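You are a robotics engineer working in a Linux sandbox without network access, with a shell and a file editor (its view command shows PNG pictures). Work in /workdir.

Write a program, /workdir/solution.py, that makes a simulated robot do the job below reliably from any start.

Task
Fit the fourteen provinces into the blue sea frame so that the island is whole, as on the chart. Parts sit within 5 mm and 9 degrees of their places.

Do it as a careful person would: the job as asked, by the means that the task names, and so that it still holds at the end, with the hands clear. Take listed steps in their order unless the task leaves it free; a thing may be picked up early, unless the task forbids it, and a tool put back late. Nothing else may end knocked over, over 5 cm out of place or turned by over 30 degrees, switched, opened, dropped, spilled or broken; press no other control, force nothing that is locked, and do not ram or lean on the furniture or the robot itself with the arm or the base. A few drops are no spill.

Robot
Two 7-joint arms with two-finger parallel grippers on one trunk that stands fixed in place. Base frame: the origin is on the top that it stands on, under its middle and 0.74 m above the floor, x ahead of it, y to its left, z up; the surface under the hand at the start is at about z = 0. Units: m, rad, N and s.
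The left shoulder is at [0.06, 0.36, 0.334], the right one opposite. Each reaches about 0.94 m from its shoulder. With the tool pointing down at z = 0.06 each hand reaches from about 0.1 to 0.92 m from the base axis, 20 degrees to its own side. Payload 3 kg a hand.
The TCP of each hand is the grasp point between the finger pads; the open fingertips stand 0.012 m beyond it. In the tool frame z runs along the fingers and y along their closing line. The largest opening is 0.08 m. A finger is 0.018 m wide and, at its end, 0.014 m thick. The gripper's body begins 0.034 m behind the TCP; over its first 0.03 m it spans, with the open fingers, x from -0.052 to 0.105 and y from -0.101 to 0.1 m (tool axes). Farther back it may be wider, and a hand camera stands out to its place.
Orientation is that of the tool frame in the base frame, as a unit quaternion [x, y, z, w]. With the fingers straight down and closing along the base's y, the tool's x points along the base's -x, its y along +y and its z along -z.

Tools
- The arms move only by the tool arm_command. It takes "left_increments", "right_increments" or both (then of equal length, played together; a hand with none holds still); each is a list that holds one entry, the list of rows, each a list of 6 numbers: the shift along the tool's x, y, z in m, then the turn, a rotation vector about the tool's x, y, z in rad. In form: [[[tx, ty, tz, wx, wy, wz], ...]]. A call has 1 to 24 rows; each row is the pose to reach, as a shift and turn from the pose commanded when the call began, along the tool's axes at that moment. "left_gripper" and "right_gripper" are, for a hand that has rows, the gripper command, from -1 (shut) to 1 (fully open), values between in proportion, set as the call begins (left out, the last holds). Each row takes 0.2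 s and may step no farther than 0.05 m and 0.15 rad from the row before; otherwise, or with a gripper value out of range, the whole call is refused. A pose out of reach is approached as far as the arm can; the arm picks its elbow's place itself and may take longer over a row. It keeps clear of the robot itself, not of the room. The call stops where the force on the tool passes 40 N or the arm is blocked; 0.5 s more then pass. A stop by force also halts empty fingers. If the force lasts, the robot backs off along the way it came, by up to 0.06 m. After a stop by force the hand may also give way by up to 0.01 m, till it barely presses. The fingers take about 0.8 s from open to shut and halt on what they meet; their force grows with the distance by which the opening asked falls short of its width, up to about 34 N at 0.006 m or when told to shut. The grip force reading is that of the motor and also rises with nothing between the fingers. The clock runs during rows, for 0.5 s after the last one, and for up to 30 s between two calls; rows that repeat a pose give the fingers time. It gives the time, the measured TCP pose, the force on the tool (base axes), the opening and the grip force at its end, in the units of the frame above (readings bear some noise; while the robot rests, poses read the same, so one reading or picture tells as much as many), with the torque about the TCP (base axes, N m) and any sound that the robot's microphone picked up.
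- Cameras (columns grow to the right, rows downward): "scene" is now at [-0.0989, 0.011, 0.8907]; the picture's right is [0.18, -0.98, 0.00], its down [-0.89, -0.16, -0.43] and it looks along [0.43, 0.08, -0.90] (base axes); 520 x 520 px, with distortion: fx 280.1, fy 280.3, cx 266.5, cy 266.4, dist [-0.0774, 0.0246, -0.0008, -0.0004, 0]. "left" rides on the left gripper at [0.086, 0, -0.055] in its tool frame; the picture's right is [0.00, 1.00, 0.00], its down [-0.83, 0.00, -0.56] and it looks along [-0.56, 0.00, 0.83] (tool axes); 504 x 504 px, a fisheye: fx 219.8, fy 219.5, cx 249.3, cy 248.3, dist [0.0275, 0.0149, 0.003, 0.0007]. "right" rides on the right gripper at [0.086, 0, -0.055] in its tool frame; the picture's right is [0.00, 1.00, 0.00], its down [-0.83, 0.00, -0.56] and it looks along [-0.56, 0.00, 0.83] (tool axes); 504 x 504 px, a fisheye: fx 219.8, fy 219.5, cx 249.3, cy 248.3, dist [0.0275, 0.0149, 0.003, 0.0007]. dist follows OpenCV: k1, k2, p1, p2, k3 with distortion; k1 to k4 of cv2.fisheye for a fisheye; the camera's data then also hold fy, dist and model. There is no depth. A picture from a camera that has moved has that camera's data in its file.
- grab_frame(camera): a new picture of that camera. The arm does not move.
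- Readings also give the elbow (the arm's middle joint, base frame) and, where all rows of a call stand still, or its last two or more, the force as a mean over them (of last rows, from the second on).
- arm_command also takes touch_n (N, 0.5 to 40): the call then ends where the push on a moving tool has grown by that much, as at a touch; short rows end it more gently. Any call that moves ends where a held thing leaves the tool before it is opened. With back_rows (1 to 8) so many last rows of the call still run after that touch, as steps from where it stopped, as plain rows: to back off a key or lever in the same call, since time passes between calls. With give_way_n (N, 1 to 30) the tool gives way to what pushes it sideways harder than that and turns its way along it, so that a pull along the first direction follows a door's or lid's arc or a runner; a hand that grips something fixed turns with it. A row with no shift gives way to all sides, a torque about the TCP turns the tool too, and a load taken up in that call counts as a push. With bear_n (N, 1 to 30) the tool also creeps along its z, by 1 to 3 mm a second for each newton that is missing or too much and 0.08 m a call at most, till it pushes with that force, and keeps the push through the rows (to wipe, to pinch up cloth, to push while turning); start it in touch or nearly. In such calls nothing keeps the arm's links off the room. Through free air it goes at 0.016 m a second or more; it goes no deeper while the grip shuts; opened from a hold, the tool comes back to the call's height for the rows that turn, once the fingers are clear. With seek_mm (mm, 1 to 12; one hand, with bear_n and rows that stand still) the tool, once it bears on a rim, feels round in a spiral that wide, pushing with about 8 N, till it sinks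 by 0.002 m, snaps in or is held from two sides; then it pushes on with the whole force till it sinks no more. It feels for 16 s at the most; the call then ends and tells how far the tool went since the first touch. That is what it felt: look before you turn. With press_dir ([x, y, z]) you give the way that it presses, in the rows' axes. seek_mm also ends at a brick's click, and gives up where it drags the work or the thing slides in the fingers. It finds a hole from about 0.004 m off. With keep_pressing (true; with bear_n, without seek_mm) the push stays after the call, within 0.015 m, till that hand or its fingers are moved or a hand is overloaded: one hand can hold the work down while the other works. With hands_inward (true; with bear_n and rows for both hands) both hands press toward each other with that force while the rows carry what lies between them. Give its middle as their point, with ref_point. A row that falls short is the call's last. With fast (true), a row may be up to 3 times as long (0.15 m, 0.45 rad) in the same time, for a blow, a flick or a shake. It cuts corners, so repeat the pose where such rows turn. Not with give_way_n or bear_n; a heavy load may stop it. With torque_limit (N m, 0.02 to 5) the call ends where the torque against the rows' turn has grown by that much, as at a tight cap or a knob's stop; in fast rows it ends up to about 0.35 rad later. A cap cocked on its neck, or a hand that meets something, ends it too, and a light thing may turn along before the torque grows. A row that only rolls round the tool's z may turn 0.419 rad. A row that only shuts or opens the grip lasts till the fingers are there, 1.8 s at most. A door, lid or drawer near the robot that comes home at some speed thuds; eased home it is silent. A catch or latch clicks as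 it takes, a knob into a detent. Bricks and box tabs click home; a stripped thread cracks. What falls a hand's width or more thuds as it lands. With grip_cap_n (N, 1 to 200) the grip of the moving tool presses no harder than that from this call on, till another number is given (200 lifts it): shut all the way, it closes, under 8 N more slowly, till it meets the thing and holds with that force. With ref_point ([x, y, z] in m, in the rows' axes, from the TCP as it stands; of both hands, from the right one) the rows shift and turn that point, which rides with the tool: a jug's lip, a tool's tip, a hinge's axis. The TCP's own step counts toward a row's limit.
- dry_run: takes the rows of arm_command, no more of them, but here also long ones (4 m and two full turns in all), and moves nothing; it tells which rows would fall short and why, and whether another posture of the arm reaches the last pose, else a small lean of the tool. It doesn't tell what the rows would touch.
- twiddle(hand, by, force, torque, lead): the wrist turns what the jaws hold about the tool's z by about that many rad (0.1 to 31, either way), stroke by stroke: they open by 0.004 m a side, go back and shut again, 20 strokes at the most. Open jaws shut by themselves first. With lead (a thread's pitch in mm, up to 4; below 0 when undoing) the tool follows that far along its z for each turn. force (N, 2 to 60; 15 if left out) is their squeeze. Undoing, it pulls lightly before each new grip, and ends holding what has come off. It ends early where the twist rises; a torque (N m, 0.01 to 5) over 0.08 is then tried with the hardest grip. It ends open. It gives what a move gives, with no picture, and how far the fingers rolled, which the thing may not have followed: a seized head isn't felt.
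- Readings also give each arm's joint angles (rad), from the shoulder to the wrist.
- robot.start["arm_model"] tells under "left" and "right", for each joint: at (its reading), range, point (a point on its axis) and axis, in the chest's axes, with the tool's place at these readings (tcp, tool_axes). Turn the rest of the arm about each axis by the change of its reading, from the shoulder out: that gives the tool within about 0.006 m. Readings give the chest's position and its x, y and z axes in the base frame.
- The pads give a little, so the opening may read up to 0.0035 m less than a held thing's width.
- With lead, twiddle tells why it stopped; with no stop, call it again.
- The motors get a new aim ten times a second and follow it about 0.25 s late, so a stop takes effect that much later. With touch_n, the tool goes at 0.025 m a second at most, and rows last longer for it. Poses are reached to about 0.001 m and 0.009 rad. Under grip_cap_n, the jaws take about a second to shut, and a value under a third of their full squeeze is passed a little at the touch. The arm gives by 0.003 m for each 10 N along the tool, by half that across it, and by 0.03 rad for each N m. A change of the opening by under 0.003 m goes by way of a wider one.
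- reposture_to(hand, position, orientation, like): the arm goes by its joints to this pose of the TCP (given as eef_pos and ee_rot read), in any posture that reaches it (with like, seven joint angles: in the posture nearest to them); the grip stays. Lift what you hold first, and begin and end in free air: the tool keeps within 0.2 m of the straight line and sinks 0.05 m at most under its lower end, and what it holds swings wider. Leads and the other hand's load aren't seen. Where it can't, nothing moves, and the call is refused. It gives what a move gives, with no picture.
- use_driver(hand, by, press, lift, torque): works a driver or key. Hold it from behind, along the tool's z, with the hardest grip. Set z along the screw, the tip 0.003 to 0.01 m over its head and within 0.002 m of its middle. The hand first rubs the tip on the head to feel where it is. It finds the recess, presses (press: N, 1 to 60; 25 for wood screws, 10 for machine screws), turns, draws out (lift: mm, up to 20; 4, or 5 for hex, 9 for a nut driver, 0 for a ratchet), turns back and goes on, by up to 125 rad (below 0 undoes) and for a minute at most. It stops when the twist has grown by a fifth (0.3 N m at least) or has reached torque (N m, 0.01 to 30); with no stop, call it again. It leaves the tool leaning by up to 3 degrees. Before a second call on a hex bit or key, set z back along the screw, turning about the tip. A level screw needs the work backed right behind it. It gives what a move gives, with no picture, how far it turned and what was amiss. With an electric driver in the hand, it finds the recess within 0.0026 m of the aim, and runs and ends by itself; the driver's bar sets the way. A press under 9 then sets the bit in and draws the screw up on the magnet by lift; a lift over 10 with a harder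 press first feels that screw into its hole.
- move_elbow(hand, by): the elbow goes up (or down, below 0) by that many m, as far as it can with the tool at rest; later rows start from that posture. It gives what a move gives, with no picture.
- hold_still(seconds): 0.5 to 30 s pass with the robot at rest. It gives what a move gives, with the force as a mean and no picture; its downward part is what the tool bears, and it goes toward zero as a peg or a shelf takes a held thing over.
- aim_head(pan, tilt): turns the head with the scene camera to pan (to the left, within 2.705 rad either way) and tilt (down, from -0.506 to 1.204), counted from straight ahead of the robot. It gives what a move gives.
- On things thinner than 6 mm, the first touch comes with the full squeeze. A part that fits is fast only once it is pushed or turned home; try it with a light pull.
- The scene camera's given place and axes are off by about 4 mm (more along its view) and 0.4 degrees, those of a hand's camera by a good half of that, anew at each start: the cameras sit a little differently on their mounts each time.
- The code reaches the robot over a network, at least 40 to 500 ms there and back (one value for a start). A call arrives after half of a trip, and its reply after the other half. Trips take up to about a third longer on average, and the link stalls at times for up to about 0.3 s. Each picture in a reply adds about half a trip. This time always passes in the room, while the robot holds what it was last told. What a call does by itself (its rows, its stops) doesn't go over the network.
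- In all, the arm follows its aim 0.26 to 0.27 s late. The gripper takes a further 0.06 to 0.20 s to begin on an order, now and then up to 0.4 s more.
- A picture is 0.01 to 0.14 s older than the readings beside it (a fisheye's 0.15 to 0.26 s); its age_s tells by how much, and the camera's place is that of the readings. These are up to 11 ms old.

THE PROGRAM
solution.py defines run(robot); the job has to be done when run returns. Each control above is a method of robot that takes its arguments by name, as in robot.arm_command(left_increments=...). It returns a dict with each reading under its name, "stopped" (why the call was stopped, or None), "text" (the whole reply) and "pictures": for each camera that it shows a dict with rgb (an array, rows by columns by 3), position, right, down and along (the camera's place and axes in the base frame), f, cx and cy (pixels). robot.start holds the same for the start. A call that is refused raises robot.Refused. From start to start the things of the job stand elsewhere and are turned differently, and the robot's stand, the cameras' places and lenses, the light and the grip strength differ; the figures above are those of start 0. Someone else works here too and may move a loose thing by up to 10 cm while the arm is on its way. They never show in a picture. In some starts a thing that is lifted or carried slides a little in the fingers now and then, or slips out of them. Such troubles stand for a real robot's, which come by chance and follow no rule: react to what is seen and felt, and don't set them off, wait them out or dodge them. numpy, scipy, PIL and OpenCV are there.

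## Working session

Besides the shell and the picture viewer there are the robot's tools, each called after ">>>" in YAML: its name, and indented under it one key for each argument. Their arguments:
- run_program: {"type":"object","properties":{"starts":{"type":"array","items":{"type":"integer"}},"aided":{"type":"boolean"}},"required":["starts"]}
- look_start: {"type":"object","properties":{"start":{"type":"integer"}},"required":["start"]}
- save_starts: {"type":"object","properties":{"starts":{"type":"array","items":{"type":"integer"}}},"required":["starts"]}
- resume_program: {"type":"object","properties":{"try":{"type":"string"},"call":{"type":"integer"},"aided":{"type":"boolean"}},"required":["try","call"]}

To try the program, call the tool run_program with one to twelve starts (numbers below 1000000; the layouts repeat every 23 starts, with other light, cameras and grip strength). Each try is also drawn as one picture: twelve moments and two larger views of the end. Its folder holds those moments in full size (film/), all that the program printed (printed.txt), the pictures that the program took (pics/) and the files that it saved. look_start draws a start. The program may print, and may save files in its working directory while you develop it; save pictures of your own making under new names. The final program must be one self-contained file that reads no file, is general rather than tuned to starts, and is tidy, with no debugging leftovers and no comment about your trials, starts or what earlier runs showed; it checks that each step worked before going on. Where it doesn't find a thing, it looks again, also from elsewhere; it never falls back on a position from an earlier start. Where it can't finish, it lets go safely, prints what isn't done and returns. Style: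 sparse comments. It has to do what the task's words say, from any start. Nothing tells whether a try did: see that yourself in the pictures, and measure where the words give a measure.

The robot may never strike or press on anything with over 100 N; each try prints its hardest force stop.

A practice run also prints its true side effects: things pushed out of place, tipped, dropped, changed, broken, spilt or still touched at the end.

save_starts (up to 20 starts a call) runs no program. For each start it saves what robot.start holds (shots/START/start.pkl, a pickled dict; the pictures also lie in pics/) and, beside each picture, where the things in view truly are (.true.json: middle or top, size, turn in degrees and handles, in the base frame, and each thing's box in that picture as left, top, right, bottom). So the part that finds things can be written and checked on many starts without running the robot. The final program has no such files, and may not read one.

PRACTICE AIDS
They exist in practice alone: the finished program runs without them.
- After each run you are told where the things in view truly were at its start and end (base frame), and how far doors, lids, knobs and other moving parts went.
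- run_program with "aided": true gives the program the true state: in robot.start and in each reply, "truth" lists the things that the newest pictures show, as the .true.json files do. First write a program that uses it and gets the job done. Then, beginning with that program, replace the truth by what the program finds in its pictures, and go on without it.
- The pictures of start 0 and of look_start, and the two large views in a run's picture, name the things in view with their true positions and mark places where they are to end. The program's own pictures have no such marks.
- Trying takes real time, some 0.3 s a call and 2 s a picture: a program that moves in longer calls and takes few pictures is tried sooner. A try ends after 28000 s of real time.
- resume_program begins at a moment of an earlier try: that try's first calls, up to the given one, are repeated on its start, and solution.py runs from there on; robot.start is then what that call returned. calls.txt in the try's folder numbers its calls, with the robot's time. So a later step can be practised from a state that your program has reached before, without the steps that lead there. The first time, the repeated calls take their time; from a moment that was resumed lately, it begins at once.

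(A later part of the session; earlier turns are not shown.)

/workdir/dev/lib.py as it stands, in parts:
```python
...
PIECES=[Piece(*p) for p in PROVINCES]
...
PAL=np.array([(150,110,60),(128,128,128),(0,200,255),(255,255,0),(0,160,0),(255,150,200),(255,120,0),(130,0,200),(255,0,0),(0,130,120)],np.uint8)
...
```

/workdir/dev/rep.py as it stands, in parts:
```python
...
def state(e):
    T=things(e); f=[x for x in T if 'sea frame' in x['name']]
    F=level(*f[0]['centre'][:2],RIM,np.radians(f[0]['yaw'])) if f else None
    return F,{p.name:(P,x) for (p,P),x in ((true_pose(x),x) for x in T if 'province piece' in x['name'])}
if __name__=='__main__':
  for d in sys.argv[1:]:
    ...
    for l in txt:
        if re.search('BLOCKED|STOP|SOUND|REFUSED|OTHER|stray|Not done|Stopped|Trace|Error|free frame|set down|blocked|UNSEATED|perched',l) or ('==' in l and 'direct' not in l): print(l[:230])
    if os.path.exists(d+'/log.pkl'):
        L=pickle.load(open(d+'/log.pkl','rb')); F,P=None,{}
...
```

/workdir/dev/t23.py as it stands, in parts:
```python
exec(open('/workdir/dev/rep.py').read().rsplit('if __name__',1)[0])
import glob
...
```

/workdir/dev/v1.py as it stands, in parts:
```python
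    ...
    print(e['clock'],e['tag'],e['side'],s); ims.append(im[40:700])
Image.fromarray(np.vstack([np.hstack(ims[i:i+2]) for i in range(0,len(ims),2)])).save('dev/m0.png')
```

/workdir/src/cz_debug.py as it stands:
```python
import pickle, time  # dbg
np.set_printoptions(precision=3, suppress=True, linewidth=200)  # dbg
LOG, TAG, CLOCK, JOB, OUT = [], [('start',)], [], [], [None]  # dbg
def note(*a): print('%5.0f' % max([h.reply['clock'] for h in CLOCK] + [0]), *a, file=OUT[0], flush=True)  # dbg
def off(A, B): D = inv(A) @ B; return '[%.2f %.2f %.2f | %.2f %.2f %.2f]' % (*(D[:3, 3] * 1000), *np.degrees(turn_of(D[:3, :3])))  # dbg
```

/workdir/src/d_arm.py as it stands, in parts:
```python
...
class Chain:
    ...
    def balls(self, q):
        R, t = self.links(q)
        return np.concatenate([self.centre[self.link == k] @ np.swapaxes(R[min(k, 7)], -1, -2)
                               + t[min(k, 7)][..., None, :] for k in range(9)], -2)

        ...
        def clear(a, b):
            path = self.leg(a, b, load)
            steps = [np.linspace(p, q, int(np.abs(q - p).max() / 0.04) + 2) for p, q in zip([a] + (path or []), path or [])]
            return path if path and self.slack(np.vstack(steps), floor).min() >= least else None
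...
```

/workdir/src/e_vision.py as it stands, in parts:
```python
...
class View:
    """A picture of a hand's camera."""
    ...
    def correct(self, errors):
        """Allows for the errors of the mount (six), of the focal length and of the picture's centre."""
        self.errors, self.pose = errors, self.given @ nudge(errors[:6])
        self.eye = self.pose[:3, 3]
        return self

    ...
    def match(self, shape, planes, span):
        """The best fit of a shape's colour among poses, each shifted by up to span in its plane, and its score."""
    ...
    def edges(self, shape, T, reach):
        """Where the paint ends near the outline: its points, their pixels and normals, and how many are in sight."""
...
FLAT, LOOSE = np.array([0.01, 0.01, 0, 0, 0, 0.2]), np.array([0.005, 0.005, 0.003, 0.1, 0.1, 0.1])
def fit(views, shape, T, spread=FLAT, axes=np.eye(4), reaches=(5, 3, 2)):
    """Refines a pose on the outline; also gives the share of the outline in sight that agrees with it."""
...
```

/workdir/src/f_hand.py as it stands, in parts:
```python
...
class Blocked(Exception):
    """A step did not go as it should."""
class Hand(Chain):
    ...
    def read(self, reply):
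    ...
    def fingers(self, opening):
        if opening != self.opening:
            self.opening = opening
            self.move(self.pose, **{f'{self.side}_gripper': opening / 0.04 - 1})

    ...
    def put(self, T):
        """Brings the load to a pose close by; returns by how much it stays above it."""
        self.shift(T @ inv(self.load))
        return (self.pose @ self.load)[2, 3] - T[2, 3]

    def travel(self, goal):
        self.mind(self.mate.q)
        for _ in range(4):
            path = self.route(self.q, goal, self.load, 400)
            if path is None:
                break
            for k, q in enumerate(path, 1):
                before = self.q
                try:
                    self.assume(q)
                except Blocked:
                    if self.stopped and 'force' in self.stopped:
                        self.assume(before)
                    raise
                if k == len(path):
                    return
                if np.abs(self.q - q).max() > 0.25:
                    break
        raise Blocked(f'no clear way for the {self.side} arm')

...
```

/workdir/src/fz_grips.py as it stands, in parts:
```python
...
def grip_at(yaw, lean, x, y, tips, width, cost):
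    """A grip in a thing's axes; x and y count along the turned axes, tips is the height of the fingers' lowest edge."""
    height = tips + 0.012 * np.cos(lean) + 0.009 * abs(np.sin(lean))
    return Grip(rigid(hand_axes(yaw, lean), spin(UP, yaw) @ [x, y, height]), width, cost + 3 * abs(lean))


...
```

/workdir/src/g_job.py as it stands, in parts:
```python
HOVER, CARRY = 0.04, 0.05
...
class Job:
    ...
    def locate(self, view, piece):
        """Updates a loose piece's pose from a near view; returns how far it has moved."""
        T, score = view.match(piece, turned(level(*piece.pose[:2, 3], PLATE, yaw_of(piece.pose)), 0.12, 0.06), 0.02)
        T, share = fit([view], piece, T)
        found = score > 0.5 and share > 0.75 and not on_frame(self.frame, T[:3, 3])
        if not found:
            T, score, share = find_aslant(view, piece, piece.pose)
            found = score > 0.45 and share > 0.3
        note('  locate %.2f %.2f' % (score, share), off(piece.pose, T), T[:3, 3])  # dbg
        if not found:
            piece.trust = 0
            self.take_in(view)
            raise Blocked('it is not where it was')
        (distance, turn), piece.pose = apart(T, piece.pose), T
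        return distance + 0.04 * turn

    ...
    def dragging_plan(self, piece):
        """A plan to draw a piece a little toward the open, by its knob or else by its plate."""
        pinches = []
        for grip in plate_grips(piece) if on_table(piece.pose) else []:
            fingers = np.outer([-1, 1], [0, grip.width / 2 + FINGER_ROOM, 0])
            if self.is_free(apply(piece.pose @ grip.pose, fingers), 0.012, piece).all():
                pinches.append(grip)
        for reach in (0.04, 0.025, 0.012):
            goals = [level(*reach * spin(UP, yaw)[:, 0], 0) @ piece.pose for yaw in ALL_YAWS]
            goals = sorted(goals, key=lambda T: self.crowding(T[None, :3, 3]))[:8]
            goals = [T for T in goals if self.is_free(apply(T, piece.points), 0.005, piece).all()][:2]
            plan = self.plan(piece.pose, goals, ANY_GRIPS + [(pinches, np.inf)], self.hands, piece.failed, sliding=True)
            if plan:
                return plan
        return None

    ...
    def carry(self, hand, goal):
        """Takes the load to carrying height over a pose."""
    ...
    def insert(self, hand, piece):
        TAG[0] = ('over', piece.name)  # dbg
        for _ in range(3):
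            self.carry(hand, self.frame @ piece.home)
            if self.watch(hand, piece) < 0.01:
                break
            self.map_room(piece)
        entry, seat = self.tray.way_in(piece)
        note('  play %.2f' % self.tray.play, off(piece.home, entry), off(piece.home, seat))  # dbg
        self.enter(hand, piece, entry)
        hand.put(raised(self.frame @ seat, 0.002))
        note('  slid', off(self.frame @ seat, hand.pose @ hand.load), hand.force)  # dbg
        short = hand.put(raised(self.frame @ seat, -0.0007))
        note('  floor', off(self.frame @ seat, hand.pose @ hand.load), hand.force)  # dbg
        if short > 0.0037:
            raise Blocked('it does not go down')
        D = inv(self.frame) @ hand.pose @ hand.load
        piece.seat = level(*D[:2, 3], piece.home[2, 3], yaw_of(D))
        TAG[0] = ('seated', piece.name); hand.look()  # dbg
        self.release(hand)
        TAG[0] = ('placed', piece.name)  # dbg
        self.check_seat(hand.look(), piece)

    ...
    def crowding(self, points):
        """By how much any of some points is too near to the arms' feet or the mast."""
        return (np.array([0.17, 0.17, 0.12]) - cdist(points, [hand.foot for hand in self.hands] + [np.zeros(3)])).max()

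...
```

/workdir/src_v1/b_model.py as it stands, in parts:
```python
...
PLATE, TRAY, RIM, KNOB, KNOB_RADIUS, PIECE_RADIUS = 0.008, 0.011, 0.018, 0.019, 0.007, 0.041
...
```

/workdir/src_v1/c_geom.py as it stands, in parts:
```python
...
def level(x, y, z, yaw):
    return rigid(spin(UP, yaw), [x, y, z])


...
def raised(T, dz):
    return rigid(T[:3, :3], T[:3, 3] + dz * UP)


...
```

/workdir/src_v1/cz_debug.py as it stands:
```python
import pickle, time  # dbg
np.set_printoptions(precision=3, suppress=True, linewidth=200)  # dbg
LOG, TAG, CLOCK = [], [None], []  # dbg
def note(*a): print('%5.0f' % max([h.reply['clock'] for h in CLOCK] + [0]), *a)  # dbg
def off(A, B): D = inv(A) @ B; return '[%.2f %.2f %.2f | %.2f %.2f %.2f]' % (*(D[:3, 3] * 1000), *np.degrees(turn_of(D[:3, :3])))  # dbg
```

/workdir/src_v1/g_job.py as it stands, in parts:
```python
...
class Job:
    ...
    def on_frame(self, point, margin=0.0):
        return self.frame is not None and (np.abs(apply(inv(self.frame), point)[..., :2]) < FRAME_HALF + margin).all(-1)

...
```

```bash
cd /workdir; python3 dev/rep.py runs/016_start* | cut -c1-200
```

```text
##### runs/016_start1
retries [0, 0, 0, 0, 0, 0, 0, 0, 0, 0, 0, 0, 0, 0, 0] calib ['1.0', '1.0']
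  487 == drag northern green left [0.184 0.499] 4.07 lean 0.64 width 0.014 [-0.953 -0.004 -0.004  3.013  0.152  0.831  0.031]
  562 BLOCKED it is not where it was
  649 REFUSED left [0.307 0.277 0.035] [ 2.19  -0.304 -2.147  2.922 -0.709  0.394 -2.426] [ 2.22  -0.317 -2.184  2.915 -0.732  0.391 -2.41 ] [-0.002 -0.   ] it found no way there; nothing moved
  649 BLOCKED the left arm cannot get there: it found no way there; nothing moved
  660   set down [0.28  0.04  0.008]
  782 OTHER left [-0.774  0.019 -0.87   2.987  0.068  0.843 -0.008] [-1.204  0.012 -0.445  2.986  0.052  0.841  0.002] [0.006 0.006]
end: 14 seen, worst 2.0 mm 1.0 deg, z 0.0..0.0 clock 968.7
##### runs/016_start12
retries [0, 0, 0, 0, 0, 0, 0, 0, 0, 0, 0, 0, 0, 0] calib ['1.0', '0.99']
  403 OTHER left [-0.014 -0.016  0.025  2.935 -0.044  0.542 -0.257] [-0.49  -0.016  0.506  2.93  -0.026  0.552 -0.271] [0.019 0.02 ]
  405 OTHER left [-0.032 -0.011 -0.023  2.936  0.238  0.592 -0.221] [-0.511 -0.012  0.461  2.934  0.248  0.59  -0.229] [0.019 0.019]
  406 OTHER left [-0.048 -0.006 -0.056  2.939  0.444  0.622 -0.19 ] [-0.529 -0.003  0.428  2.936  0.44   0.621 -0.187] [0.018 0.019]
  408 OTHER left [-0.061  0.003 -0.081  2.941  0.588  0.645 -0.158] [-0.546  0.005  0.401  2.939  0.581  0.644 -0.157] [0.018 0.018]
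  408 BLOCKED no clear way for the left arm
  412 OTHER left [-0.062 -0.02  -0.109  2.949  0.593  0.646 -0.169] [-0.553 -0.019  0.387  2.944  0.6    0.654 -0.171] [0.016 0.017]
  414 OTHER left [-0.068 -0.017 -0.12   2.95   0.609  0.635 -0.184] [-0.562 -0.012  0.377  2.944  0.614  0.644 -0.192] [0.015 0.017]
  416 OTHER left [-0.075 -0.012 -0.128  2.95   0.619  0.627 -0.199] [-0.567 -0.01   0.37   2.946  0.625  0.63  -0.197] [0.015 0.016]
  418 OTHER left [-0.078 -0.01  -0.133  2.951  0.628  0.616 -0.203] [-0.572 -0.009  0.363  2.948  0.628  0.618 -0.204] [0.015 0.016]
  418 BLOCKED no clear way for the left arm
  592 == south-west pink left [0.38 0.12] 4.34 lean 0.30 [-0.452  0.492  0.115  2.134  0.303  0.709  0.741] [0.396 0.387 0.199 2.502 0.055 0.543 0.305]
  629   set down [0.38  0.119 0.008]
end: 14 seen, worst 2.9 mm 1.0 deg, z 0.0..0.0 clock 688.0
##### runs/016_start13
retries [0, 0, 0, 0, 0, 0, 0, 0, 0, 0, 0, 0, 0, 0] calib ['1.0', '1.0']
  351 == drag northern green right [0.201 0.244] 3.69 lean -0.43 width 0.014 [ 0.878  0.734  0.469  1.862  0.231  0.658 -1.851]
end: 14 seen, worst 2.8 mm 2.0 deg, z 0.0..0.0 clock 627.0
##### runs/016_start15
retries [0, 0, 0, 0, 0, 0, 0, 0, 0, 0, 0, 0, 0, 0] calib ['1.0', '1.0']
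  151 == drag eastern green left [ 0.186 -0.25 ] 6.09 lean -0.55 width 0.014 [ 0.735  0.831  0.625  1.796  0.171  0.761 -1.919]
  234 BLOCKED it is not where it was
  328 == drag northern green right [0.165 0.212] 3.85 lean -0.43 width 0.014 [ 1.192  0.586  0.195  2.03   0.686  0.539 -1.95 ]
end: 14 seen, worst 2.3 mm 2.0 deg, z 0.0..0.0 clock 579.5
##### runs/016_start18
retries [0, 0, 0, 0, 0, 0, 0, 0, 0, 0, 0, 0, 0, 0] calib ['1.0', '1.0']
  152 == drag eastern green left [ 0.17  -0.219] 3.70 lean -0.43 width 0.014 [ 0.826  0.698  0.544  1.984  0.212  0.554 -1.77 ]
  359 == drag northern green right [0.22  0.282] 3.89 lean -0.43 width 0.014 [ 0.777  0.95   0.628  1.556 -0.102  0.918 -1.871]
  489 == drag southern orange left [0.215 0.439] 12.82 lean -0.43 width 0.047 [-0.212  0.429  0.159  2.711  2.718 -0.479  0.133]
  501 BLOCKED it is not where it was
  523 == drag southern orange left [0.219 0.432] 10.11 lean -0.43 width 0.014 [-0.899  0.385 -0.051  2.743 -2.755 -0.47  -0.028]
end: 14 seen, worst 2.9 mm 2.0 deg, z 0.0..0.0 clock 732.5
##### runs/016_start4
retries [0, 0, 0, 0, 0, 0, 0, 0, 0, 0, 0, 0, 0, 0] calib ['1.0', '1.0']
  168 BLOCKED it is not where it was
end: 14 seen, worst 2.5 mm 1.0 deg, z 0.0..0.0 clock 683.0
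##### runs/016_start7
retries [0, 0, 0, 0, 0, 0, 0, 0, 0, 0, 0, 0, 0, 0] calib ['1.0', '1.0']
  109 == drag south-east teal right [0.102 0.189] 5.36 lean -0.43 width 0.014 [ 0.181  1.346  1.197  2.099 -1.427  0.699 -0.271]
  122 BLOCKED it is not where it was
  124 == drag south-east teal right [-0.001  0.213] 8.84 lean -0.55 width 0.014 [ 0.73   0.823  0.76   2.074 -2.019  0.185  1.28 ]
  144 == drag south-east teal right [-0.021  0.177] 10.89 lean -0.43 width 0.043 [ 0.473  1.017  0.984  2.189 -1.659  0.392  0.522]
  164 == south-east teal right [0.54 0.12] 7.29 lean 0.48 [ 0.483  0.975  0.965  2.252 -1.615  0.28  -2.781] [-0.127  1.178  0.934  1.81  -1.85   0.581 -1.996]
  201   set down [0.539 0.121 0.008]
  686 == drag western orange left [0.183 0.478] 5.33 lean 0.64 width 0.014 [ 0.18  -0.004 -0.66   3.013 -0.134  0.832 -0.023]
end: 14 seen, worst 3.0 mm 2.0 deg, z 0.0..0.0 clock 819.7
##### runs/016_start9
retries [0, 0, 0, 0, 0, 0, 0, 0, 0, 1, 0, 0, 0, 0] calib ['1.0', '1.0']
  432 BLOCKED it is not where it was
  516   perched [0.12 -0.28 5.57 | 0.22 0.00 0.09]
end: 14 seen, worst 1.9 mm 2.0 deg, z 0.0..0.0 clock 679.7
```

```bash
cd /workdir && awk '$1>=105 && $1<=235' runs/016_start7/notes.txt | grep -v " seat " | cut -c1-200; echo; awk '$1>=485 && $1<=560' runs/016_start18/notes.txt | grep -v " seat " | cut -c1-200; grep "seen southern orange" runs/016_start18/notes.txt; echo; awk '$1>=508 && $1<=525' runs/016_start9/notes.txt | grep -v " seat " | cut -c1-200
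```

```text
  109 calibrated right 4 [ 2.33  -1.059 -4.379  2.853 -0.917 -1.684] [0.338 0.391] -89.96932815263446 1.0
  109 == drag south-east teal right [0.102 0.189] 5.36 lean -0.43 width 0.014 [ 0.181  1.346  1.197  2.099 -1.427  0.699 -0.271]
  122   locate 0.18 0.19 [-4.65 -24.72 25.52 | -8.69 29.92 -5.43] [0.102 0.205 0.034]
  122   seen south-east teal [0.005 0.237] 33 0.45
  122 BLOCKED it is not where it was
  124 == drag south-east teal right [-0.001  0.213] 8.84 lean -0.55 width 0.014 [ 0.73   0.823  0.76   2.074 -2.019  0.185  1.28 ]
  133   locate 0.74 1.00 [0.53 0.86 0.00 | 0.00 0.00 0.17] [0.005 0.238 0.008]
  138   grip [-0.63 -0.43 0.25 | 0.09 0.14 0.25] [-0.57 -0.50 0.10 | -0.09 0.09 0.21] 0.0119 of 0.0140
  144   locate 0.73 1.00 [0.29 -0.55 0.00 | 0.00 0.00 0.08] [-0.001  0.212  0.008]
  144 == drag south-east teal right [-0.021  0.177] 10.89 lean -0.43 width 0.043 [ 0.473  1.017  0.984  2.189 -1.659  0.392  0.522]
  151   locate 0.73 1.00 [-0.11 0.27 0.00 | 0.00 0.00 0.04] [-0.002  0.212  0.008]
  157   grip [-0.27 -0.42 -0.07 | -0.04 0.24 -0.13] [-0.09 -0.26 -0.27 | 0.21 0.13 0.08] 0.0405 of 0.0428
  164   locate 0.68 1.00 [-1.21 3.12 0.00 | 0.00 0.00 9.88] [-0.023  0.18   0.008]
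  164 == south-east teal right [0.54 0.12] 7.29 lean 0.48 [ 0.483  0.975  0.965  2.252 -1.615  0.28  -2.781] [-0.127  1.178  0.934  1.81  -1.85   0.581 -1.996]
  185   locate 0.68 1.00 [0.20 -0.62 0.00 | 0.00 0.00 0.34] [-0.023  0.18   0.008]
  191   grip [0.19 0.60 -0.41 | 0.18 -0.06 -0.05] [-0.00 0.46 -0.06 | 0.18 -0.06 -0.05] 0.0119 of 0.0140
  201   set down [0.539 0.121 0.008]
  204 == south-east teal right direct 0.85 lean 0.00 [ 0.791  0.759 -0.004  1.671  0.001  0.711 -0.749] [ 1.213  0.855  0.     1.581 -0.     0.706  0.427]
  212   locate 0.76 1.00 [-0.52 0.55 0.10 | -0.06 0.12 -0.03] [0.539 0.121 0.008]
  218   grip [0.72 -0.10 -0.20 | 0.08 -0.08 0.24] [0.72 -0.10 -0.40 | 0.08 -0.08 0.24] 0.0127 of 0.0140
  224   frame share 0.98 moved [-0.30 -0.42 -0.00 | 0.00 0.00 -0.02]
  224   load 0.99 gap 0.0127 [0.31 0.69 -1.13 | -0.00 0.91 0.26] [0.31 0.69 -1.13 | -0.00 0.91 0.26]
  224   play 2.83 [-2.42 2.37 0.00 | 0.00 0.00 -0.19] [0.75 -0.14 0.00 | 0.00 0.00 -0.00]
  227   frame share 0.98 moved [-0.05 0.26 0.00 | 0.00 0.00 0.01]
  227   load 0.94 gap 0.0127 [0.17 -0.40 -0.00 | 0.00 0.00 -0.10] [-0.30 -0.46 0.58 | 0.00 -0.08 -0.06]
  228   above [0.10 0.05 9.09 | -0.11 -0.12 -0.38]
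  230   IN after 0 [0.10 0.25 3.49 | -0.11 -0.12 -0.38] [-0.6  0.7 -0.3]
  231   slid [-0.57 0.05 2.49 | -0.11 -0.13 -0.06] [ 1.4  0.7 -0.2]
  232   floor [-0.57 0.25 -0.61 | -0.11 -0.13 -0.06] [0.9 0.8 0.8]

  489   frame share 0.87 moved [0.09 0.07 0.00 | 0.00 0.00 0.02]
  489 == drag southern orange left [0.215 0.439] 12.82 lean -0.43 width 0.047 [-0.212  0.429  0.159  2.711  2.718 -0.479  0.133]
  501   locate 0.31 0.76 [2.28 1.34 1.58 | -1.40 -0.31 -0.56] [0.181 0.422 0.01 ]
  501 BLOCKED it is not where it was
  523   seen southern orange [0.18  0.422] 30 0.42
  523 == drag southern orange left [0.219 0.432] 10.11 lean -0.43 width 0.014 [-0.899  0.385 -0.051  2.743 -2.755 -0.47  -0.028]
  547   locate 0.68 0.94 [-2.29 0.97 0.00 | 0.00 0.00 0.59] [0.178 0.422 0.008]
  552   grip [-0.82 -0.44 -0.25 | -0.14 0.10 0.01] [-0.45 -0.32 0.68 | -0.14 0.10 0.01] 0.0122 of 0.0140
  558   locate 0.66 0.97 [0.34 1.59 0.00 | 0.00 0.00 0.22] [0.219 0.434 0.008]
  558 == southern orange left direct 4.52 lean 0.64 [-0.053  0.055 -0.314  2.921 -0.069  0.866 -0.044] [ 1.534  0.425 -0.518  2.53  -0.403  0.787 -0.447]
   21   seen southern orange [0.18  0.419] 31 0.63
  523   seen southern orange [0.18  0.422] 30 0.42

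  511   frame share 0.77 moved [-0.67 -0.21 0.00 | 0.00 0.00 0.03]
  511   load 0.47 gap 0.0125 [0.42 0.69 0.06 | -0.10 -4.03 -4.19] [0.42 0.69 0.06 | -0.10 -4.03 -4.19]
  511   play 0.91 [-3.02 -2.93 0.00 | 0.00 0.00 -2.78] [0.86 1.42 0.00 | 0.00 0.00 -0.39]
  513   frame share 0.83 moved [-0.16 -0.09 0.00 | 0.00 0.00 -0.02]
  513   load 0.55 gap 0.0125 [-0.71 -0.78 -0.18 | -0.00 2.85 0.71] [-0.71 -0.78 -0.18 | -0.00 2.85 0.71]
  514   above [-0.69 0.48 9.26 | -0.01 0.03 0.22]
  516   perched [0.12 -0.28 5.57 | 0.22 0.00 0.09]
  516     bears at [-22.791  26.526] rim [-15.328  18.427] [-1.8  0.5  5.3] [ 0.11 -0.13  0.  ]
  518   frame share 0.70 moved [-0.05 0.20 0.00 | 0.00 0.00 0.02]
  518   load 0.35 gap 0.0125 [0.15 0.46 0.00 | 0.00 -0.00 -3.69] [-0.07 0.39 0.32 | 0.00 -2.52 -3.01]
  520   above [0.53 -1.17 8.86 | 0.01 0.00 -0.17]
  522   IN after 1 [0.79 -1.56 4.06 | -0.03 -0.16 0.29] [-1.7 -0.7 -0.6]
  522   slid [0.66 -1.24 2.87 | 0.15 -0.19 -0.09] [-5.   0.8  2.8]
  523   floor [-0.15 -1.06 0.78 | 0.24 -0.22 0.05] [-4.2  1.1  4.9]
```

View /workdir/runs/016_start7/film.png

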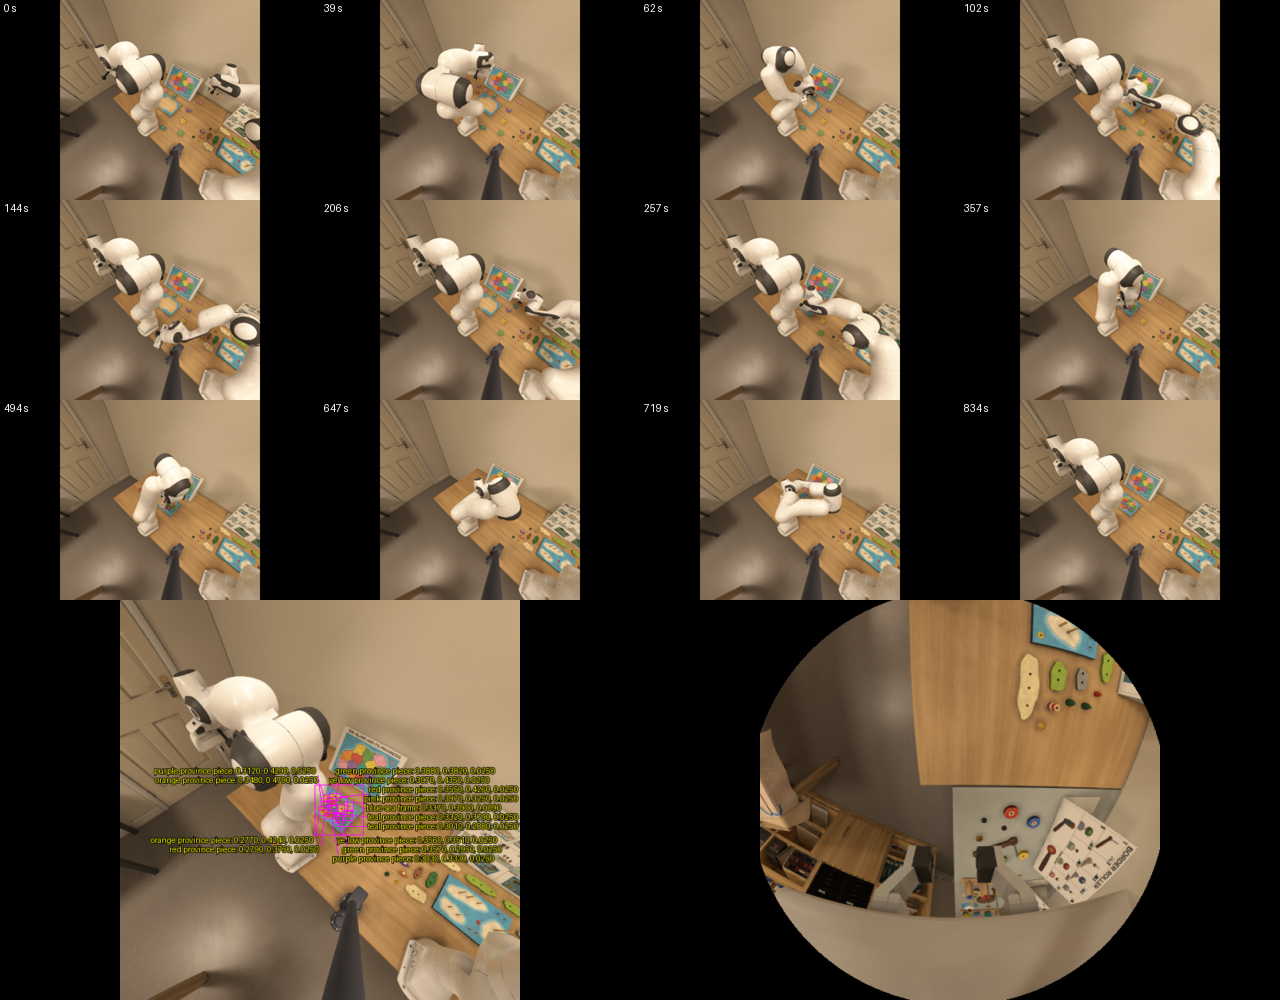

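```bash
cd /workdir && cat > dev/v2.py <<'E'
# v2.py RUN:clock ...: view and its labels, with the fitted edges
exec(open('/workdir/dev/rep.py').read().rsplit('if __name__',1)[0])
from PIL import Image
ims=[]
for a in sys.argv[1:]:
    d,c=a.split(':'); L=pickle.load(open(d+'/log.pkl','rb')); e=min(L,key=lambda e:abs(e['clock']-float(c)))
    v=View(e['pic'],e['gap'],e['tool']).correct(e['errors']); k=1.5
    im=cv2.resize(e['pic']['rgb'],None,fx=k,fy=k,interpolation=cv2.INTER_CUBIC)
    F,P=state(e); s=''
    if len(e['tag'])>1 and isinstance(e['tag'][1],str):
        p=[p for p in PIECES if p.name==e['tag'][1]][0]
        T=P[p.name][0] if p.name in P else e['tool']@e['load']
        T2,sh=fit([v],p,T,LOOSE); ed=v.edges(p,T2,2)
        for q in ed[1]: cv2.circle(im,np.int32(((q+.5)*k-.5)*16),14,(255,255,255),-1,cv2.LINE_AA,4)
        s+=' share %.2f seen %d of %d match %.2f'%(sh,ed[3],len(p.points),v.match(p,[T2],0.002)[1])+off(T,T2)+' wood %s'%np.log(v.wood/v.wood[1])
    print(e['clock'],e['tag'],e['side'],s)
    ims.append(np.hstack([im,cv2.resize(PAL[v.labels]*v.clear[...,None],None,fx=k,fy=k,interpolation=cv2.INTER_NEAREST)])[100:640])
Image.fromarray(np.vstack(ims)).save('dev/m0.png')
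E
python3 dev/v2.py runs/016_start9:513 runs/016_start18:501
```

```text
513.2 ('low', 'inland red') left  share 0.66 seen 68 of 127 match 0.42[-0.75 0.29 0.30 | -0.76 4.63 0.88] wood [ 0.2307  0.     -0.4264]
501.0 ('hover', 'southern orange') left  share 0.76 seen 123 of 143 match 0.31[2.24 -1.35 1.46 | -1.41 -0.24 -0.18] wood [ 0.3232  0.     -0.4664]
```

View /workdir/dev/m0.png

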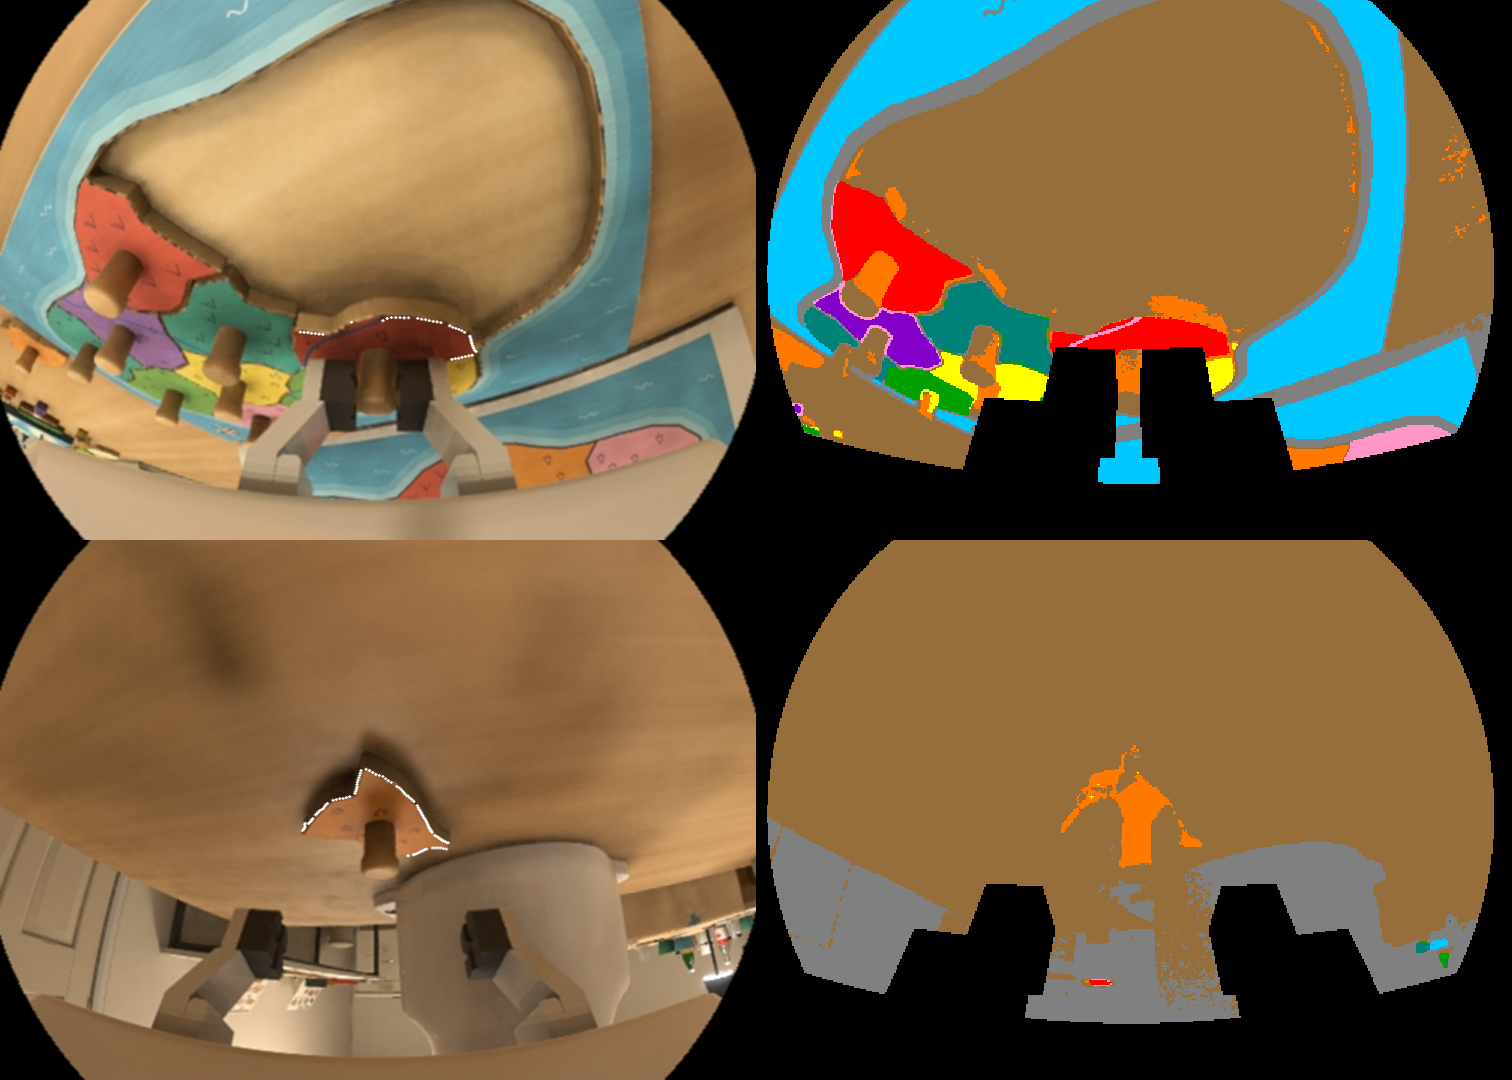

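```bash
cd /workdir && python3 - <<'E'
p='/workdir/src/g_job.py'; s=open(p).read()
s=s.replace("found = score > 0.5 and share > 0.75 and not on_frame(self.frame, T[:3, 3])","found = score > 0.25 and share > 0.7 and not on_frame(self.frame, T[:3, 3])")
s=s.replace("goals = sorted(goals, key=lambda T: self.crowding(T[None, :3, 3]))[:8]","goals = sorted(goals, key=lambda T: self.crowding(T[None, :3, 3]) - 0.3 * T[0, 3])[:7]")
s=s.replace('''            self.carry(hand, self.frame @ piece.home)
''','''            self.carry(hand, self.frame @ piece.home)
            sabotage(self, hand, piece)  # dbg
''')
open(p,'w').write(s)
p='/workdir/src/fz_grips.py'; s=open(p).read()
s=s.replace("cost + 3 * abs(lean))","cost + max(3 * lean, -4.5 * lean))")
open(p,'w').write(s)
p='/workdir/src/f_hand.py'; s=open(p).read()
s=s.replace("                if np.abs(self.q - q).max() > 0.25:\n","                if np.abs(np.subtract(*self.balls(np.array([self.q, q]))))[self.link >= 3].max() > 0.05:\n")
open(p,'w').write(s)
p='/workdir/src/cz_debug.py'; s=open(p).read()
s+='''DROPS = {'eastern purple': (0.0, -0.16), 'southern red': (0.0, -0.035), 'north-east pink': (0.06, 0.025), 'inland teal': (0.0, 0.0), 'north-west yellow': (0.02, -0.01), 'southern orange': (0.06, 0.04), 'western orange': (0.0, 0.0), 'south-west pink': (0.01, 0.01)}  # dbg
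def sabotage(job, hand, piece):  # dbg
    if piece.name in DROPS:  # dbg
        T = raised(job.frame @ piece.home @ level(*DROPS.pop(piece.name), 0, 0.3), CARRY - TRAY)  # dbg
        with suppress(Blocked): hand.put(T)  # dbg
        note('SABOTAGE', piece.name, (hand.pose @ hand.load)[:3, 3]); hand.fingers(0.03); hand.fingers(0)  # dbg
        raise Blocked('let go on purpose')  # dbg
'''
open(p,'w').write(s)
p='/workdir/dev/rep.py'; s=open(p).read()
s=s.replace("|UNSEATED|","|UNSEATED|SABOTAGE|")
open(p,'w').write(s)
E
./build.sh
```

```text
1440 solution.py
```

>>> run_program:
  starts: [2,14]
  aided: true

```text
start 2: the program ran to its end; ended at 995 s after 675 calls; force stops 0; side effects: none; picture: runs/017_start2/film.png
truly, at the start (base frame, m): blue sea frame middle [0.361, 0.13, 0.009], turned 1.0 degrees; yellow province piece middle [0.344, 0.379, 0.014], turned -166.0 degrees; green province piece middle [0.243, 0.326, 0.014], turned -28.0 degrees; pink province piece middle [0.489, -0.262, 0.014], turned 122.0 degrees; orange province piece middle [0.129, 0.017, 0.014], turned -17.0 degrees; purple province piece middle [0.35, 0.304, 0.014], turned 1.0 degrees; red province piece middle [0.517, 0.377, 0.014], turned 35.0 degrees; teal province piece middle [0.6, 0.501, 0.014], turned 8.0 degrees; yellow province piece middle [0.152, -0.231, 0.014], turned -148.0 degrees; green province piece middle [0.334, -0.176, 0.014], turned -89.0 degrees; pink province piece middle [0.381, 0.488, 0.014], turned 56.0 degrees; orange province piece middle [0.255, 0.535, 0.014], turned 63.0 degrees; red province piece middle [0.426, 0.29, 0.014], turned 5.0 degrees; purple province piece middle [0.445, -0.057, 0.014], turned -136.0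 degrees; teal province piece middle [0.32, -0.045, 0.014], turned 13.0 degrees; island chart middle [0.649, 0.082, 0.133], turned -91.0 degrees
truly, at the end (base frame, m): blue sea frame middle [0.361, 0.13, 0.009], turned 1.0 degrees; yellow province piece middle [0.315, 0.188, 0.025], turned -1.0 degrees; green province piece middle [0.368, 0.18, 0.025], turned 0.0 degrees; pink province piece middle [0.425, 0.19, 0.025], turned 0.0 degrees; orange province piece middle [0.271, 0.139, 0.025], turned -1.0 degrees; purple province piece middle [0.321, 0.104, 0.025], turned 1.0 degrees; red province piece middle [0.323, 0.147, 0.025], turned -1.0 degrees; teal province piece middle [0.371, 0.124, 0.025], turned 2.0 degrees; yellow province piece middle [0.399, 0.148, 0.025], turned 1.0 degrees; green province piece middle [0.454, 0.15, 0.025], turned 1.0 degrees; pink province piece middle [0.27, 0.085, 0.025], turned 1.0 degrees; orange province piece middle [0.328, 0.069, 0.025], turned 1.0 degrees; red province piece middle [0.377, 0.072, 0.025], turned 1.0 degrees; purple province piece middle [0.418, 0.097, 0.025], turned 1.0 degrees; teal province piece middle [0.463, 0.096, 0.025], turned 1.0 degrees

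start 14: the program ran to its end; ended at 841 s after 697 calls; force stops 0; side effects: none; picture: runs/017_start14/film.png
truly, at the start (base frame, m): blue sea frame middle [0.335, -0.018, 0.009], turned -90.0 degrees; yellow province piece middle [0.308, 0.314, 0.014], turned 179.0 degrees; green province piece middle [0.438, 0.422, 0.014], turned 169.0 degrees; pink province piece middle [0.53, -0.336, 0.014], turned 80.0 degrees; orange province piece middle [0.245, -0.223, 0.014], turned 154.0 degrees; purple province piece middle [0.249, 0.239, 0.014], turned 7.0 degrees; red province piece middle [0.313, 0.384, 0.014], turned 173.0 degrees; teal province piece middle [0.597, 0.31, 0.014], turned -110.0 degrees; yellow province piece middle [0.366, -0.251, 0.014], turned -73.0 degrees; green province piece middle [0.102, -0.141, 0.014], turned -56.0 degrees; pink province piece middle [0.489, 0.279, 0.014], turned 115.0 degrees; orange province piece middle [0.149, 0.065, 0.014], turned -79.0 degrees; red province piece middle [0.44, 0.179, 0.014], turned -104.0 degrees; purple province piece middle [0.457, -0.228, 0.014], turned 87.0 degrees; teal province piece middle [0.441, -0.434, 0.014], turned -25.0 degrees; island chart middle [0.652, -0.013, 0.133], turned -90.0 degrees
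truly, at the end (base frame, m): blue sea frame middle [0.334, -0.018, 0.009], turned -90.0 degrees; yellow province piece middle [0.394, 0.029, 0.025], turned -90.0 degrees; green province piece middle [0.385, -0.026, 0.025], turned -90.0 degrees; pink province piece middle [0.394, -0.083, 0.025], turned -90.0 degrees; orange province piece middle [0.344, 0.072, 0.025], turned -90.0 degrees; purple province piece middle [0.309, 0.022, 0.025], turned -90.0 degrees; red province piece middle [0.352, 0.02, 0.025], turned -90.0 degrees; teal province piece middle [0.329, -0.028, 0.025], turned -89.0 degrees; yellow province piece middle [0.353, -0.057, 0.025], turned -90.0 degrees; green province piece middle [0.355, -0.112, 0.025], turned -89.0 degrees; pink province piece middle [0.29, 0.073, 0.025], turned -89.0 degrees; orange province piece middle [0.274, 0.015, 0.025], turned -90.0 degrees; red province piece middle [0.277, -0.034, 0.025], turned -90.0 degrees; purple province piece middle [0.301, -0.075, 0.025], turned -90.0 degrees; teal province piece middle [0.3, -0.12, 0.025], turned -89.0 degrees
```

```bash
cd /workdir; python3 dev/rep.py runs/017_start* | cut -c1-170; for r in 2 14; do echo; grep -A7 "stray" runs/017_start$r/notes.txt | grep "locate\|grip\|load" | cut -c1-150; done
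```

```text
##### runs/017_start14
retries [0, 0, 0, 0, 0, 0, 0, 0, 0, 0, 0, 0, 0, 0] calib ['1.0', '1.0']
  183 SABOTAGE eastern purple [ 0.302 -0.079  0.058]
  185 BLOCKED let go on purpose
  191   stray eastern purple [ 0.303 -0.08   0.019] tilt 1 score 0.86 share 0.52
  263 SABOTAGE southern red [ 0.244 -0.034  0.058]
  265 BLOCKED let go on purpose
  269   stray southern red [ 0.244 -0.034  0.027] tilt 1 score 0.85 share 0.71
  325 SABOTAGE north-east pink [ 0.423 -0.142  0.059]
  328 BLOCKED let go on purpose
  335   stray north-east pink [ 0.421 -0.142  0.031] tilt 4 score 0.87 share 0.60
  380 BLOCKED it is not where it was
  384   stray inland yellow [ 0.354 -0.34   0.009] tilt 4 score 0.42 share 0.87
  390   stray inland yellow [ 0.354 -0.34   0.01 ] tilt 2 score 0.81 share 0.88
  440 SABOTAGE inland teal [ 0.325 -0.027  0.058]
  443 BLOCKED let go on purpose
  446   stray inland teal [ 0.33  -0.019  0.024] tilt 9 score 0.86 share 0.98
  539 SABOTAGE north-west yellow [0.385 0.007 0.058]
  541 BLOCKED let go on purpose
  547   stray north-west yellow [0.385 0.01  0.024] tilt 17 score 0.76 share 0.92
  623 SABOTAGE southern orange [ 0.314 -0.048  0.058]
  625 BLOCKED let go on purpose
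  630   set down [0.34  0.181 0.02 ]
  721 SABOTAGE western orange [0.34  0.073 0.057]
  724 BLOCKED let go on purpose
  728   stray western orange [0.337 0.074 0.027] tilt 7 score 0.83 share 0.47
  792 SABOTAGE south-west pink [0.301 0.063 0.058]
  794 BLOCKED let go on purpose
  799   stray south-west pink [0.301 0.062 0.028] tilt 1 score 0.85 share 0.50
end: 14 seen, worst 2.0 mm 1.0 deg, z 0.0..0.0 clock 831.0
##### runs/017_start2
retries [0, 0, 0, 0, 0, 0, 0, 0, 0, 0, 0, 0, 0, 0] calib ['0.99', '1.0']
  149 SABOTAGE eastern purple [ 0.425 -0.062  0.058]
  152 BLOCKED let go on purpose
  284 SABOTAGE southern red [0.377 0.039 0.057]
  287 BLOCKED let go on purpose
  291   stray southern red [0.378 0.042 0.026] tilt 1 score 0.87 share 0.69
  347 SABOTAGE north-east pink [0.481 0.219 0.057]
  350 BLOCKED let go on purpose
  355   stray north-east pink [0.478 0.219 0.034] tilt 5 score 0.87 share 0.61
  486 SABOTAGE inland teal [0.368 0.12  0.057]
  490 BLOCKED let go on purpose
  495   stray inland teal [0.366 0.124 0.024] tilt 9 score 0.82 share 0.96
  608 SABOTAGE north-west yellow [0.315 0.188 0.058]
  611 BLOCKED let go on purpose
  620   stray north-west yellow [0.316 0.186 0.023] tilt 5 score 0.87 share 0.55
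  726 SABOTAGE southern orange [0.39  0.109 0.058]
  729 BLOCKED let go on purpose
  735   set down [ 0.36 -0.04  0.02]
  854 SABOTAGE western orange [0.268 0.134 0.058]
  856 BLOCKED let go on purpose
  864   stray western orange [0.269 0.128 0.023] tilt 8 score 0.85 share 0.72
  934 SABOTAGE south-west pink [0.28  0.095 0.058]
  936 BLOCKED let go on purpose
  941   stray south-west pink [0.277 0.091 0.026] tilt 16 score 0.79 share 0.94
end: 14 seen, worst 2.0 mm 2.0 deg, z 0.0..0.0 clock 987.8

  296   locate 0.89 0.80 [0.24 0.21 -0.23 | -0.39 -1.04 -0.30] [0.378 0.042 0.026]
  303   grip [-0.05 0.39 0.10 | -0.28 -0.03 0.07] [-0.03 0.17 -0.10 | -0.06 0.04 0.07] 0.0124 of 0.0140
  308   load 0.80 gap 0.0124 [0.67 -0.16 0.00 | 0.00 -0.00 -0.86] [0.18 -0.27 0.41 | -0.00 1.13 -0.82]
  360   locate 0.83 0.86 [3.27 -1.24 -8.04 | -5.62 0.77 -1.90] [0.482 0.219 0.026]
  364   locate 0.90 0.81 [0.47 -0.00 -0.48 | 0.02 -0.31 0.01] [0.482 0.219 0.026]
  371   grip [0.71 0.43 -0.09 | -0.07 -0.06 -0.05] [0.81 0.44 -0.09 | 0.04 -0.17 -0.05] 0.0122 of 0.0140
  376   load 0.79 gap 0.0122 [0.05 0.33 0.00 | 0.00 -0.00 -0.76] [-0.13 0.34 0.07 | 0.00 1.17 -0.60]
  517   locate 0.72 0.96 [-0.03 0.43 -0.14 | 2.63 -0.86 0.17] [0.366 0.124 0.023]
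  524   grip [-0.20 0.27 -0.01 | -0.05 0.02 -0.07] [-0.24 0.26 -0.21 | -0.05 0.02 -0.07] 0.0122 of 0.0140
  529   load 0.87 gap 0.0122 [0.37 0.17 -0.00 | -0.00 0.00 0.24] [0.37 0.19 -0.02 | 0.00 0.51 0.17]
  625   locate 0.82 0.74 [0.19 0.07 -2.79 | 1.51 -3.48 0.25] [0.316 0.186 0.02 ]
  632   grip [-0.47 -0.26 0.17 | -0.03 -0.24 0.08] [-0.40 -0.19 0.07 | -0.03 -0.24 0.08] 0.0125 of 0.0140
  637   load 0.86 gap 0.0125 [-0.15 0.08 -0.00 | 0.00 0.00 0.42] [0.34 -0.01 -0.56 | 0.00 -1.28 0.05]
  870   locate 0.80 0.67 [0.27 0.39 -0.40 | -1.02 -1.17 0.03] [0.269 0.128 0.023]
  876   grip [0.18 -0.37 -0.28 | 0.23 -0.07 0.02] [0.24 -0.46 -0.37 | 0.23 -0.07 0.02] 0.0125 of 0.0140
  882   load 0.79 gap 0.0125 [0.10 -0.32 -0.00 | 0.00 0.00 0.07] [-0.06 -0.33 0.29 | 0.00 -0.27 0.01]
  947   locate 0.70 0.98 [0.37 -0.31 -0.02 | 0.45 1.38 -0.50] [0.278 0.09  0.026]
  953   grip [0.01 -0.03 -0.63 | -0.14 -0.17 0.25] [-0.05 0.03 -0.13 | -0.12 -0.16 0.10] 0.0125 of 0.0140
  959   load 0.84 gap 0.0124 [1.14 0.28 0.00 | 0.00 0.00 -0.06] [0.70 0.31 0.61 | 0.00 -0.61 -0.16]

  196   locate 0.81 0.63 [0.61 0.36 -0.50 | 0.15 -0.95 0.18] [ 0.303 -0.081  0.018]
  201   grip [0.33 0.24 0.30 | -0.13 -0.16 0.17] [0.20 0.31 0.10 | -0.13 -0.16 0.17] 0.0118 of 0.0140
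  205   load 0.69 gap 0.0118 [-0.23 0.68 0.00 | -0.00 0.00 -0.01] [-0.65 0.59 0.46 | -0.00 0.09 -0.11]
  273   locate 0.87 0.81 [0.14 -0.11 -0.30 | 0.75 -0.75 -0.20] [ 0.244 -0.035  0.026]
  278   grip [0.05 0.17 -0.22 | -0.05 0.04 -0.00] [-0.04 0.11 -0.32 | -0.05 0.04 -0.00] 0.0122 of 0.0140
  283   load 0.85 gap 0.0122 [0.15 0.18 0.00 | -0.00 -0.00 0.24] [0.64 0.23 -0.62 | 0.00 0.69 0.11]
  351   locate 0.90 0.90 [0.53 1.93 -4.71 | 3.56 -0.88 -1.13] [ 0.423 -0.142  0.026]
  354   locate 0.90 0.91 [0.09 0.10 -0.17 | -0.20 0.01 0.04] [ 0.423 -0.142  0.026]
  359   grip [0.35 -0.53 -0.13 | -0.12 0.02 0.03] [0.31 -0.67 -0.33 | -0.12 0.02 0.03] 0.0123 of 0.0140
  363   load 1.00 gap 0.0123 [-0.49 -0.47 -0.00 | -0.00 -0.00 0.94] [0.01 -0.29 -0.67 | 0.00 0.21 1.09]
  395   locate 0.83 0.88 [1.28 -1.71 -2.27 | 1.13 1.19 0.00] [ 0.353 -0.342  0.008]
  400   grip [-0.51 0.32 -0.50 | -0.04 0.11 -0.06] [-0.65 0.34 -0.50 | 0.07 0.15 -0.06] 0.0126 of 0.0140
  406   load 0.89 gap 0.0126 [0.16 0.28 -0.00 | -0.00 -0.00 0.18] [0.36 0.25 -0.26 | -0.00 -0.09 0.14]
  452   locate 0.75 0.98 [-0.10 0.28 -0.86 | 1.04 -0.47 0.03] [ 0.33  -0.019  0.023]
  457   grip [0.44 0.34 -0.64 | 0.41 -0.07 -0.03] [0.18 0.12 -0.48 | 0.08 0.10 -0.02] 0.0126 of 0.0140
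  462   load 0.87 gap 0.0126 [-0.31 0.55 2.03 | 0.00 -2.01 0.10] [-0.31 0.55 2.03 | 0.00 -2.01 0.10]
  551   locate 0.65 0.92 [-0.49 0.03 0.43 | 0.16 -0.04 -0.13] [0.385 0.011 0.025]
  556   grip [0.50 -0.45 -0.50 | -0.08 0.01 0.01] [0.44 -0.44 -0.62 | -0.08 0.01 0.01] 0.0123 of 0.0140
  561   load 0.61 gap 0.0123 [0.56 -0.67 0.00 | -0.00 -0.00 -1.51] [1.33 -0.62 -0.99 | -0.00 0.90 -1.24]
  748   locate 0.79 0.68 [-0.64 0.38 -3.32 | 3.25 -3.12 0.43] [0.337 0.075 0.023]
  752   locate 0.80 0.68 [0.10 -0.18 0.08 | -0.21 -0.23 -0.04] [0.337 0.075 0.023]
  757   grip [0.11 0.06 0.35 | 0.05 0.03 -0.07] [0.04 0.10 0.23 | 0.05 0.03 -0.07] 0.0123 of 0.0140
  762   load 0.67 gap 0.0122 [0.17 0.08 0.00 | -0.00 0.00 0.17] [0.35 0.11 -0.19 | -0.00 -0.12 0.16]
  803   locate 0.83 0.59 [-1.21 0.80 -1.59 | 0.22 0.76 0.02] [0.301 0.063 0.026]
  808   grip [0.27 0.20 -0.16 | 0.08 0.06 -0.10] [0.18 0.25 -0.16 | 0.08 0.06 -0.10] 0.0124 of 0.0140
  812   load 0.80 gap 0.0124 [0.65 0.09 -0.00 | 0.00 0.00 0.10] [0.01 0.18 0.80 | -0.00 1.37 0.03]
```

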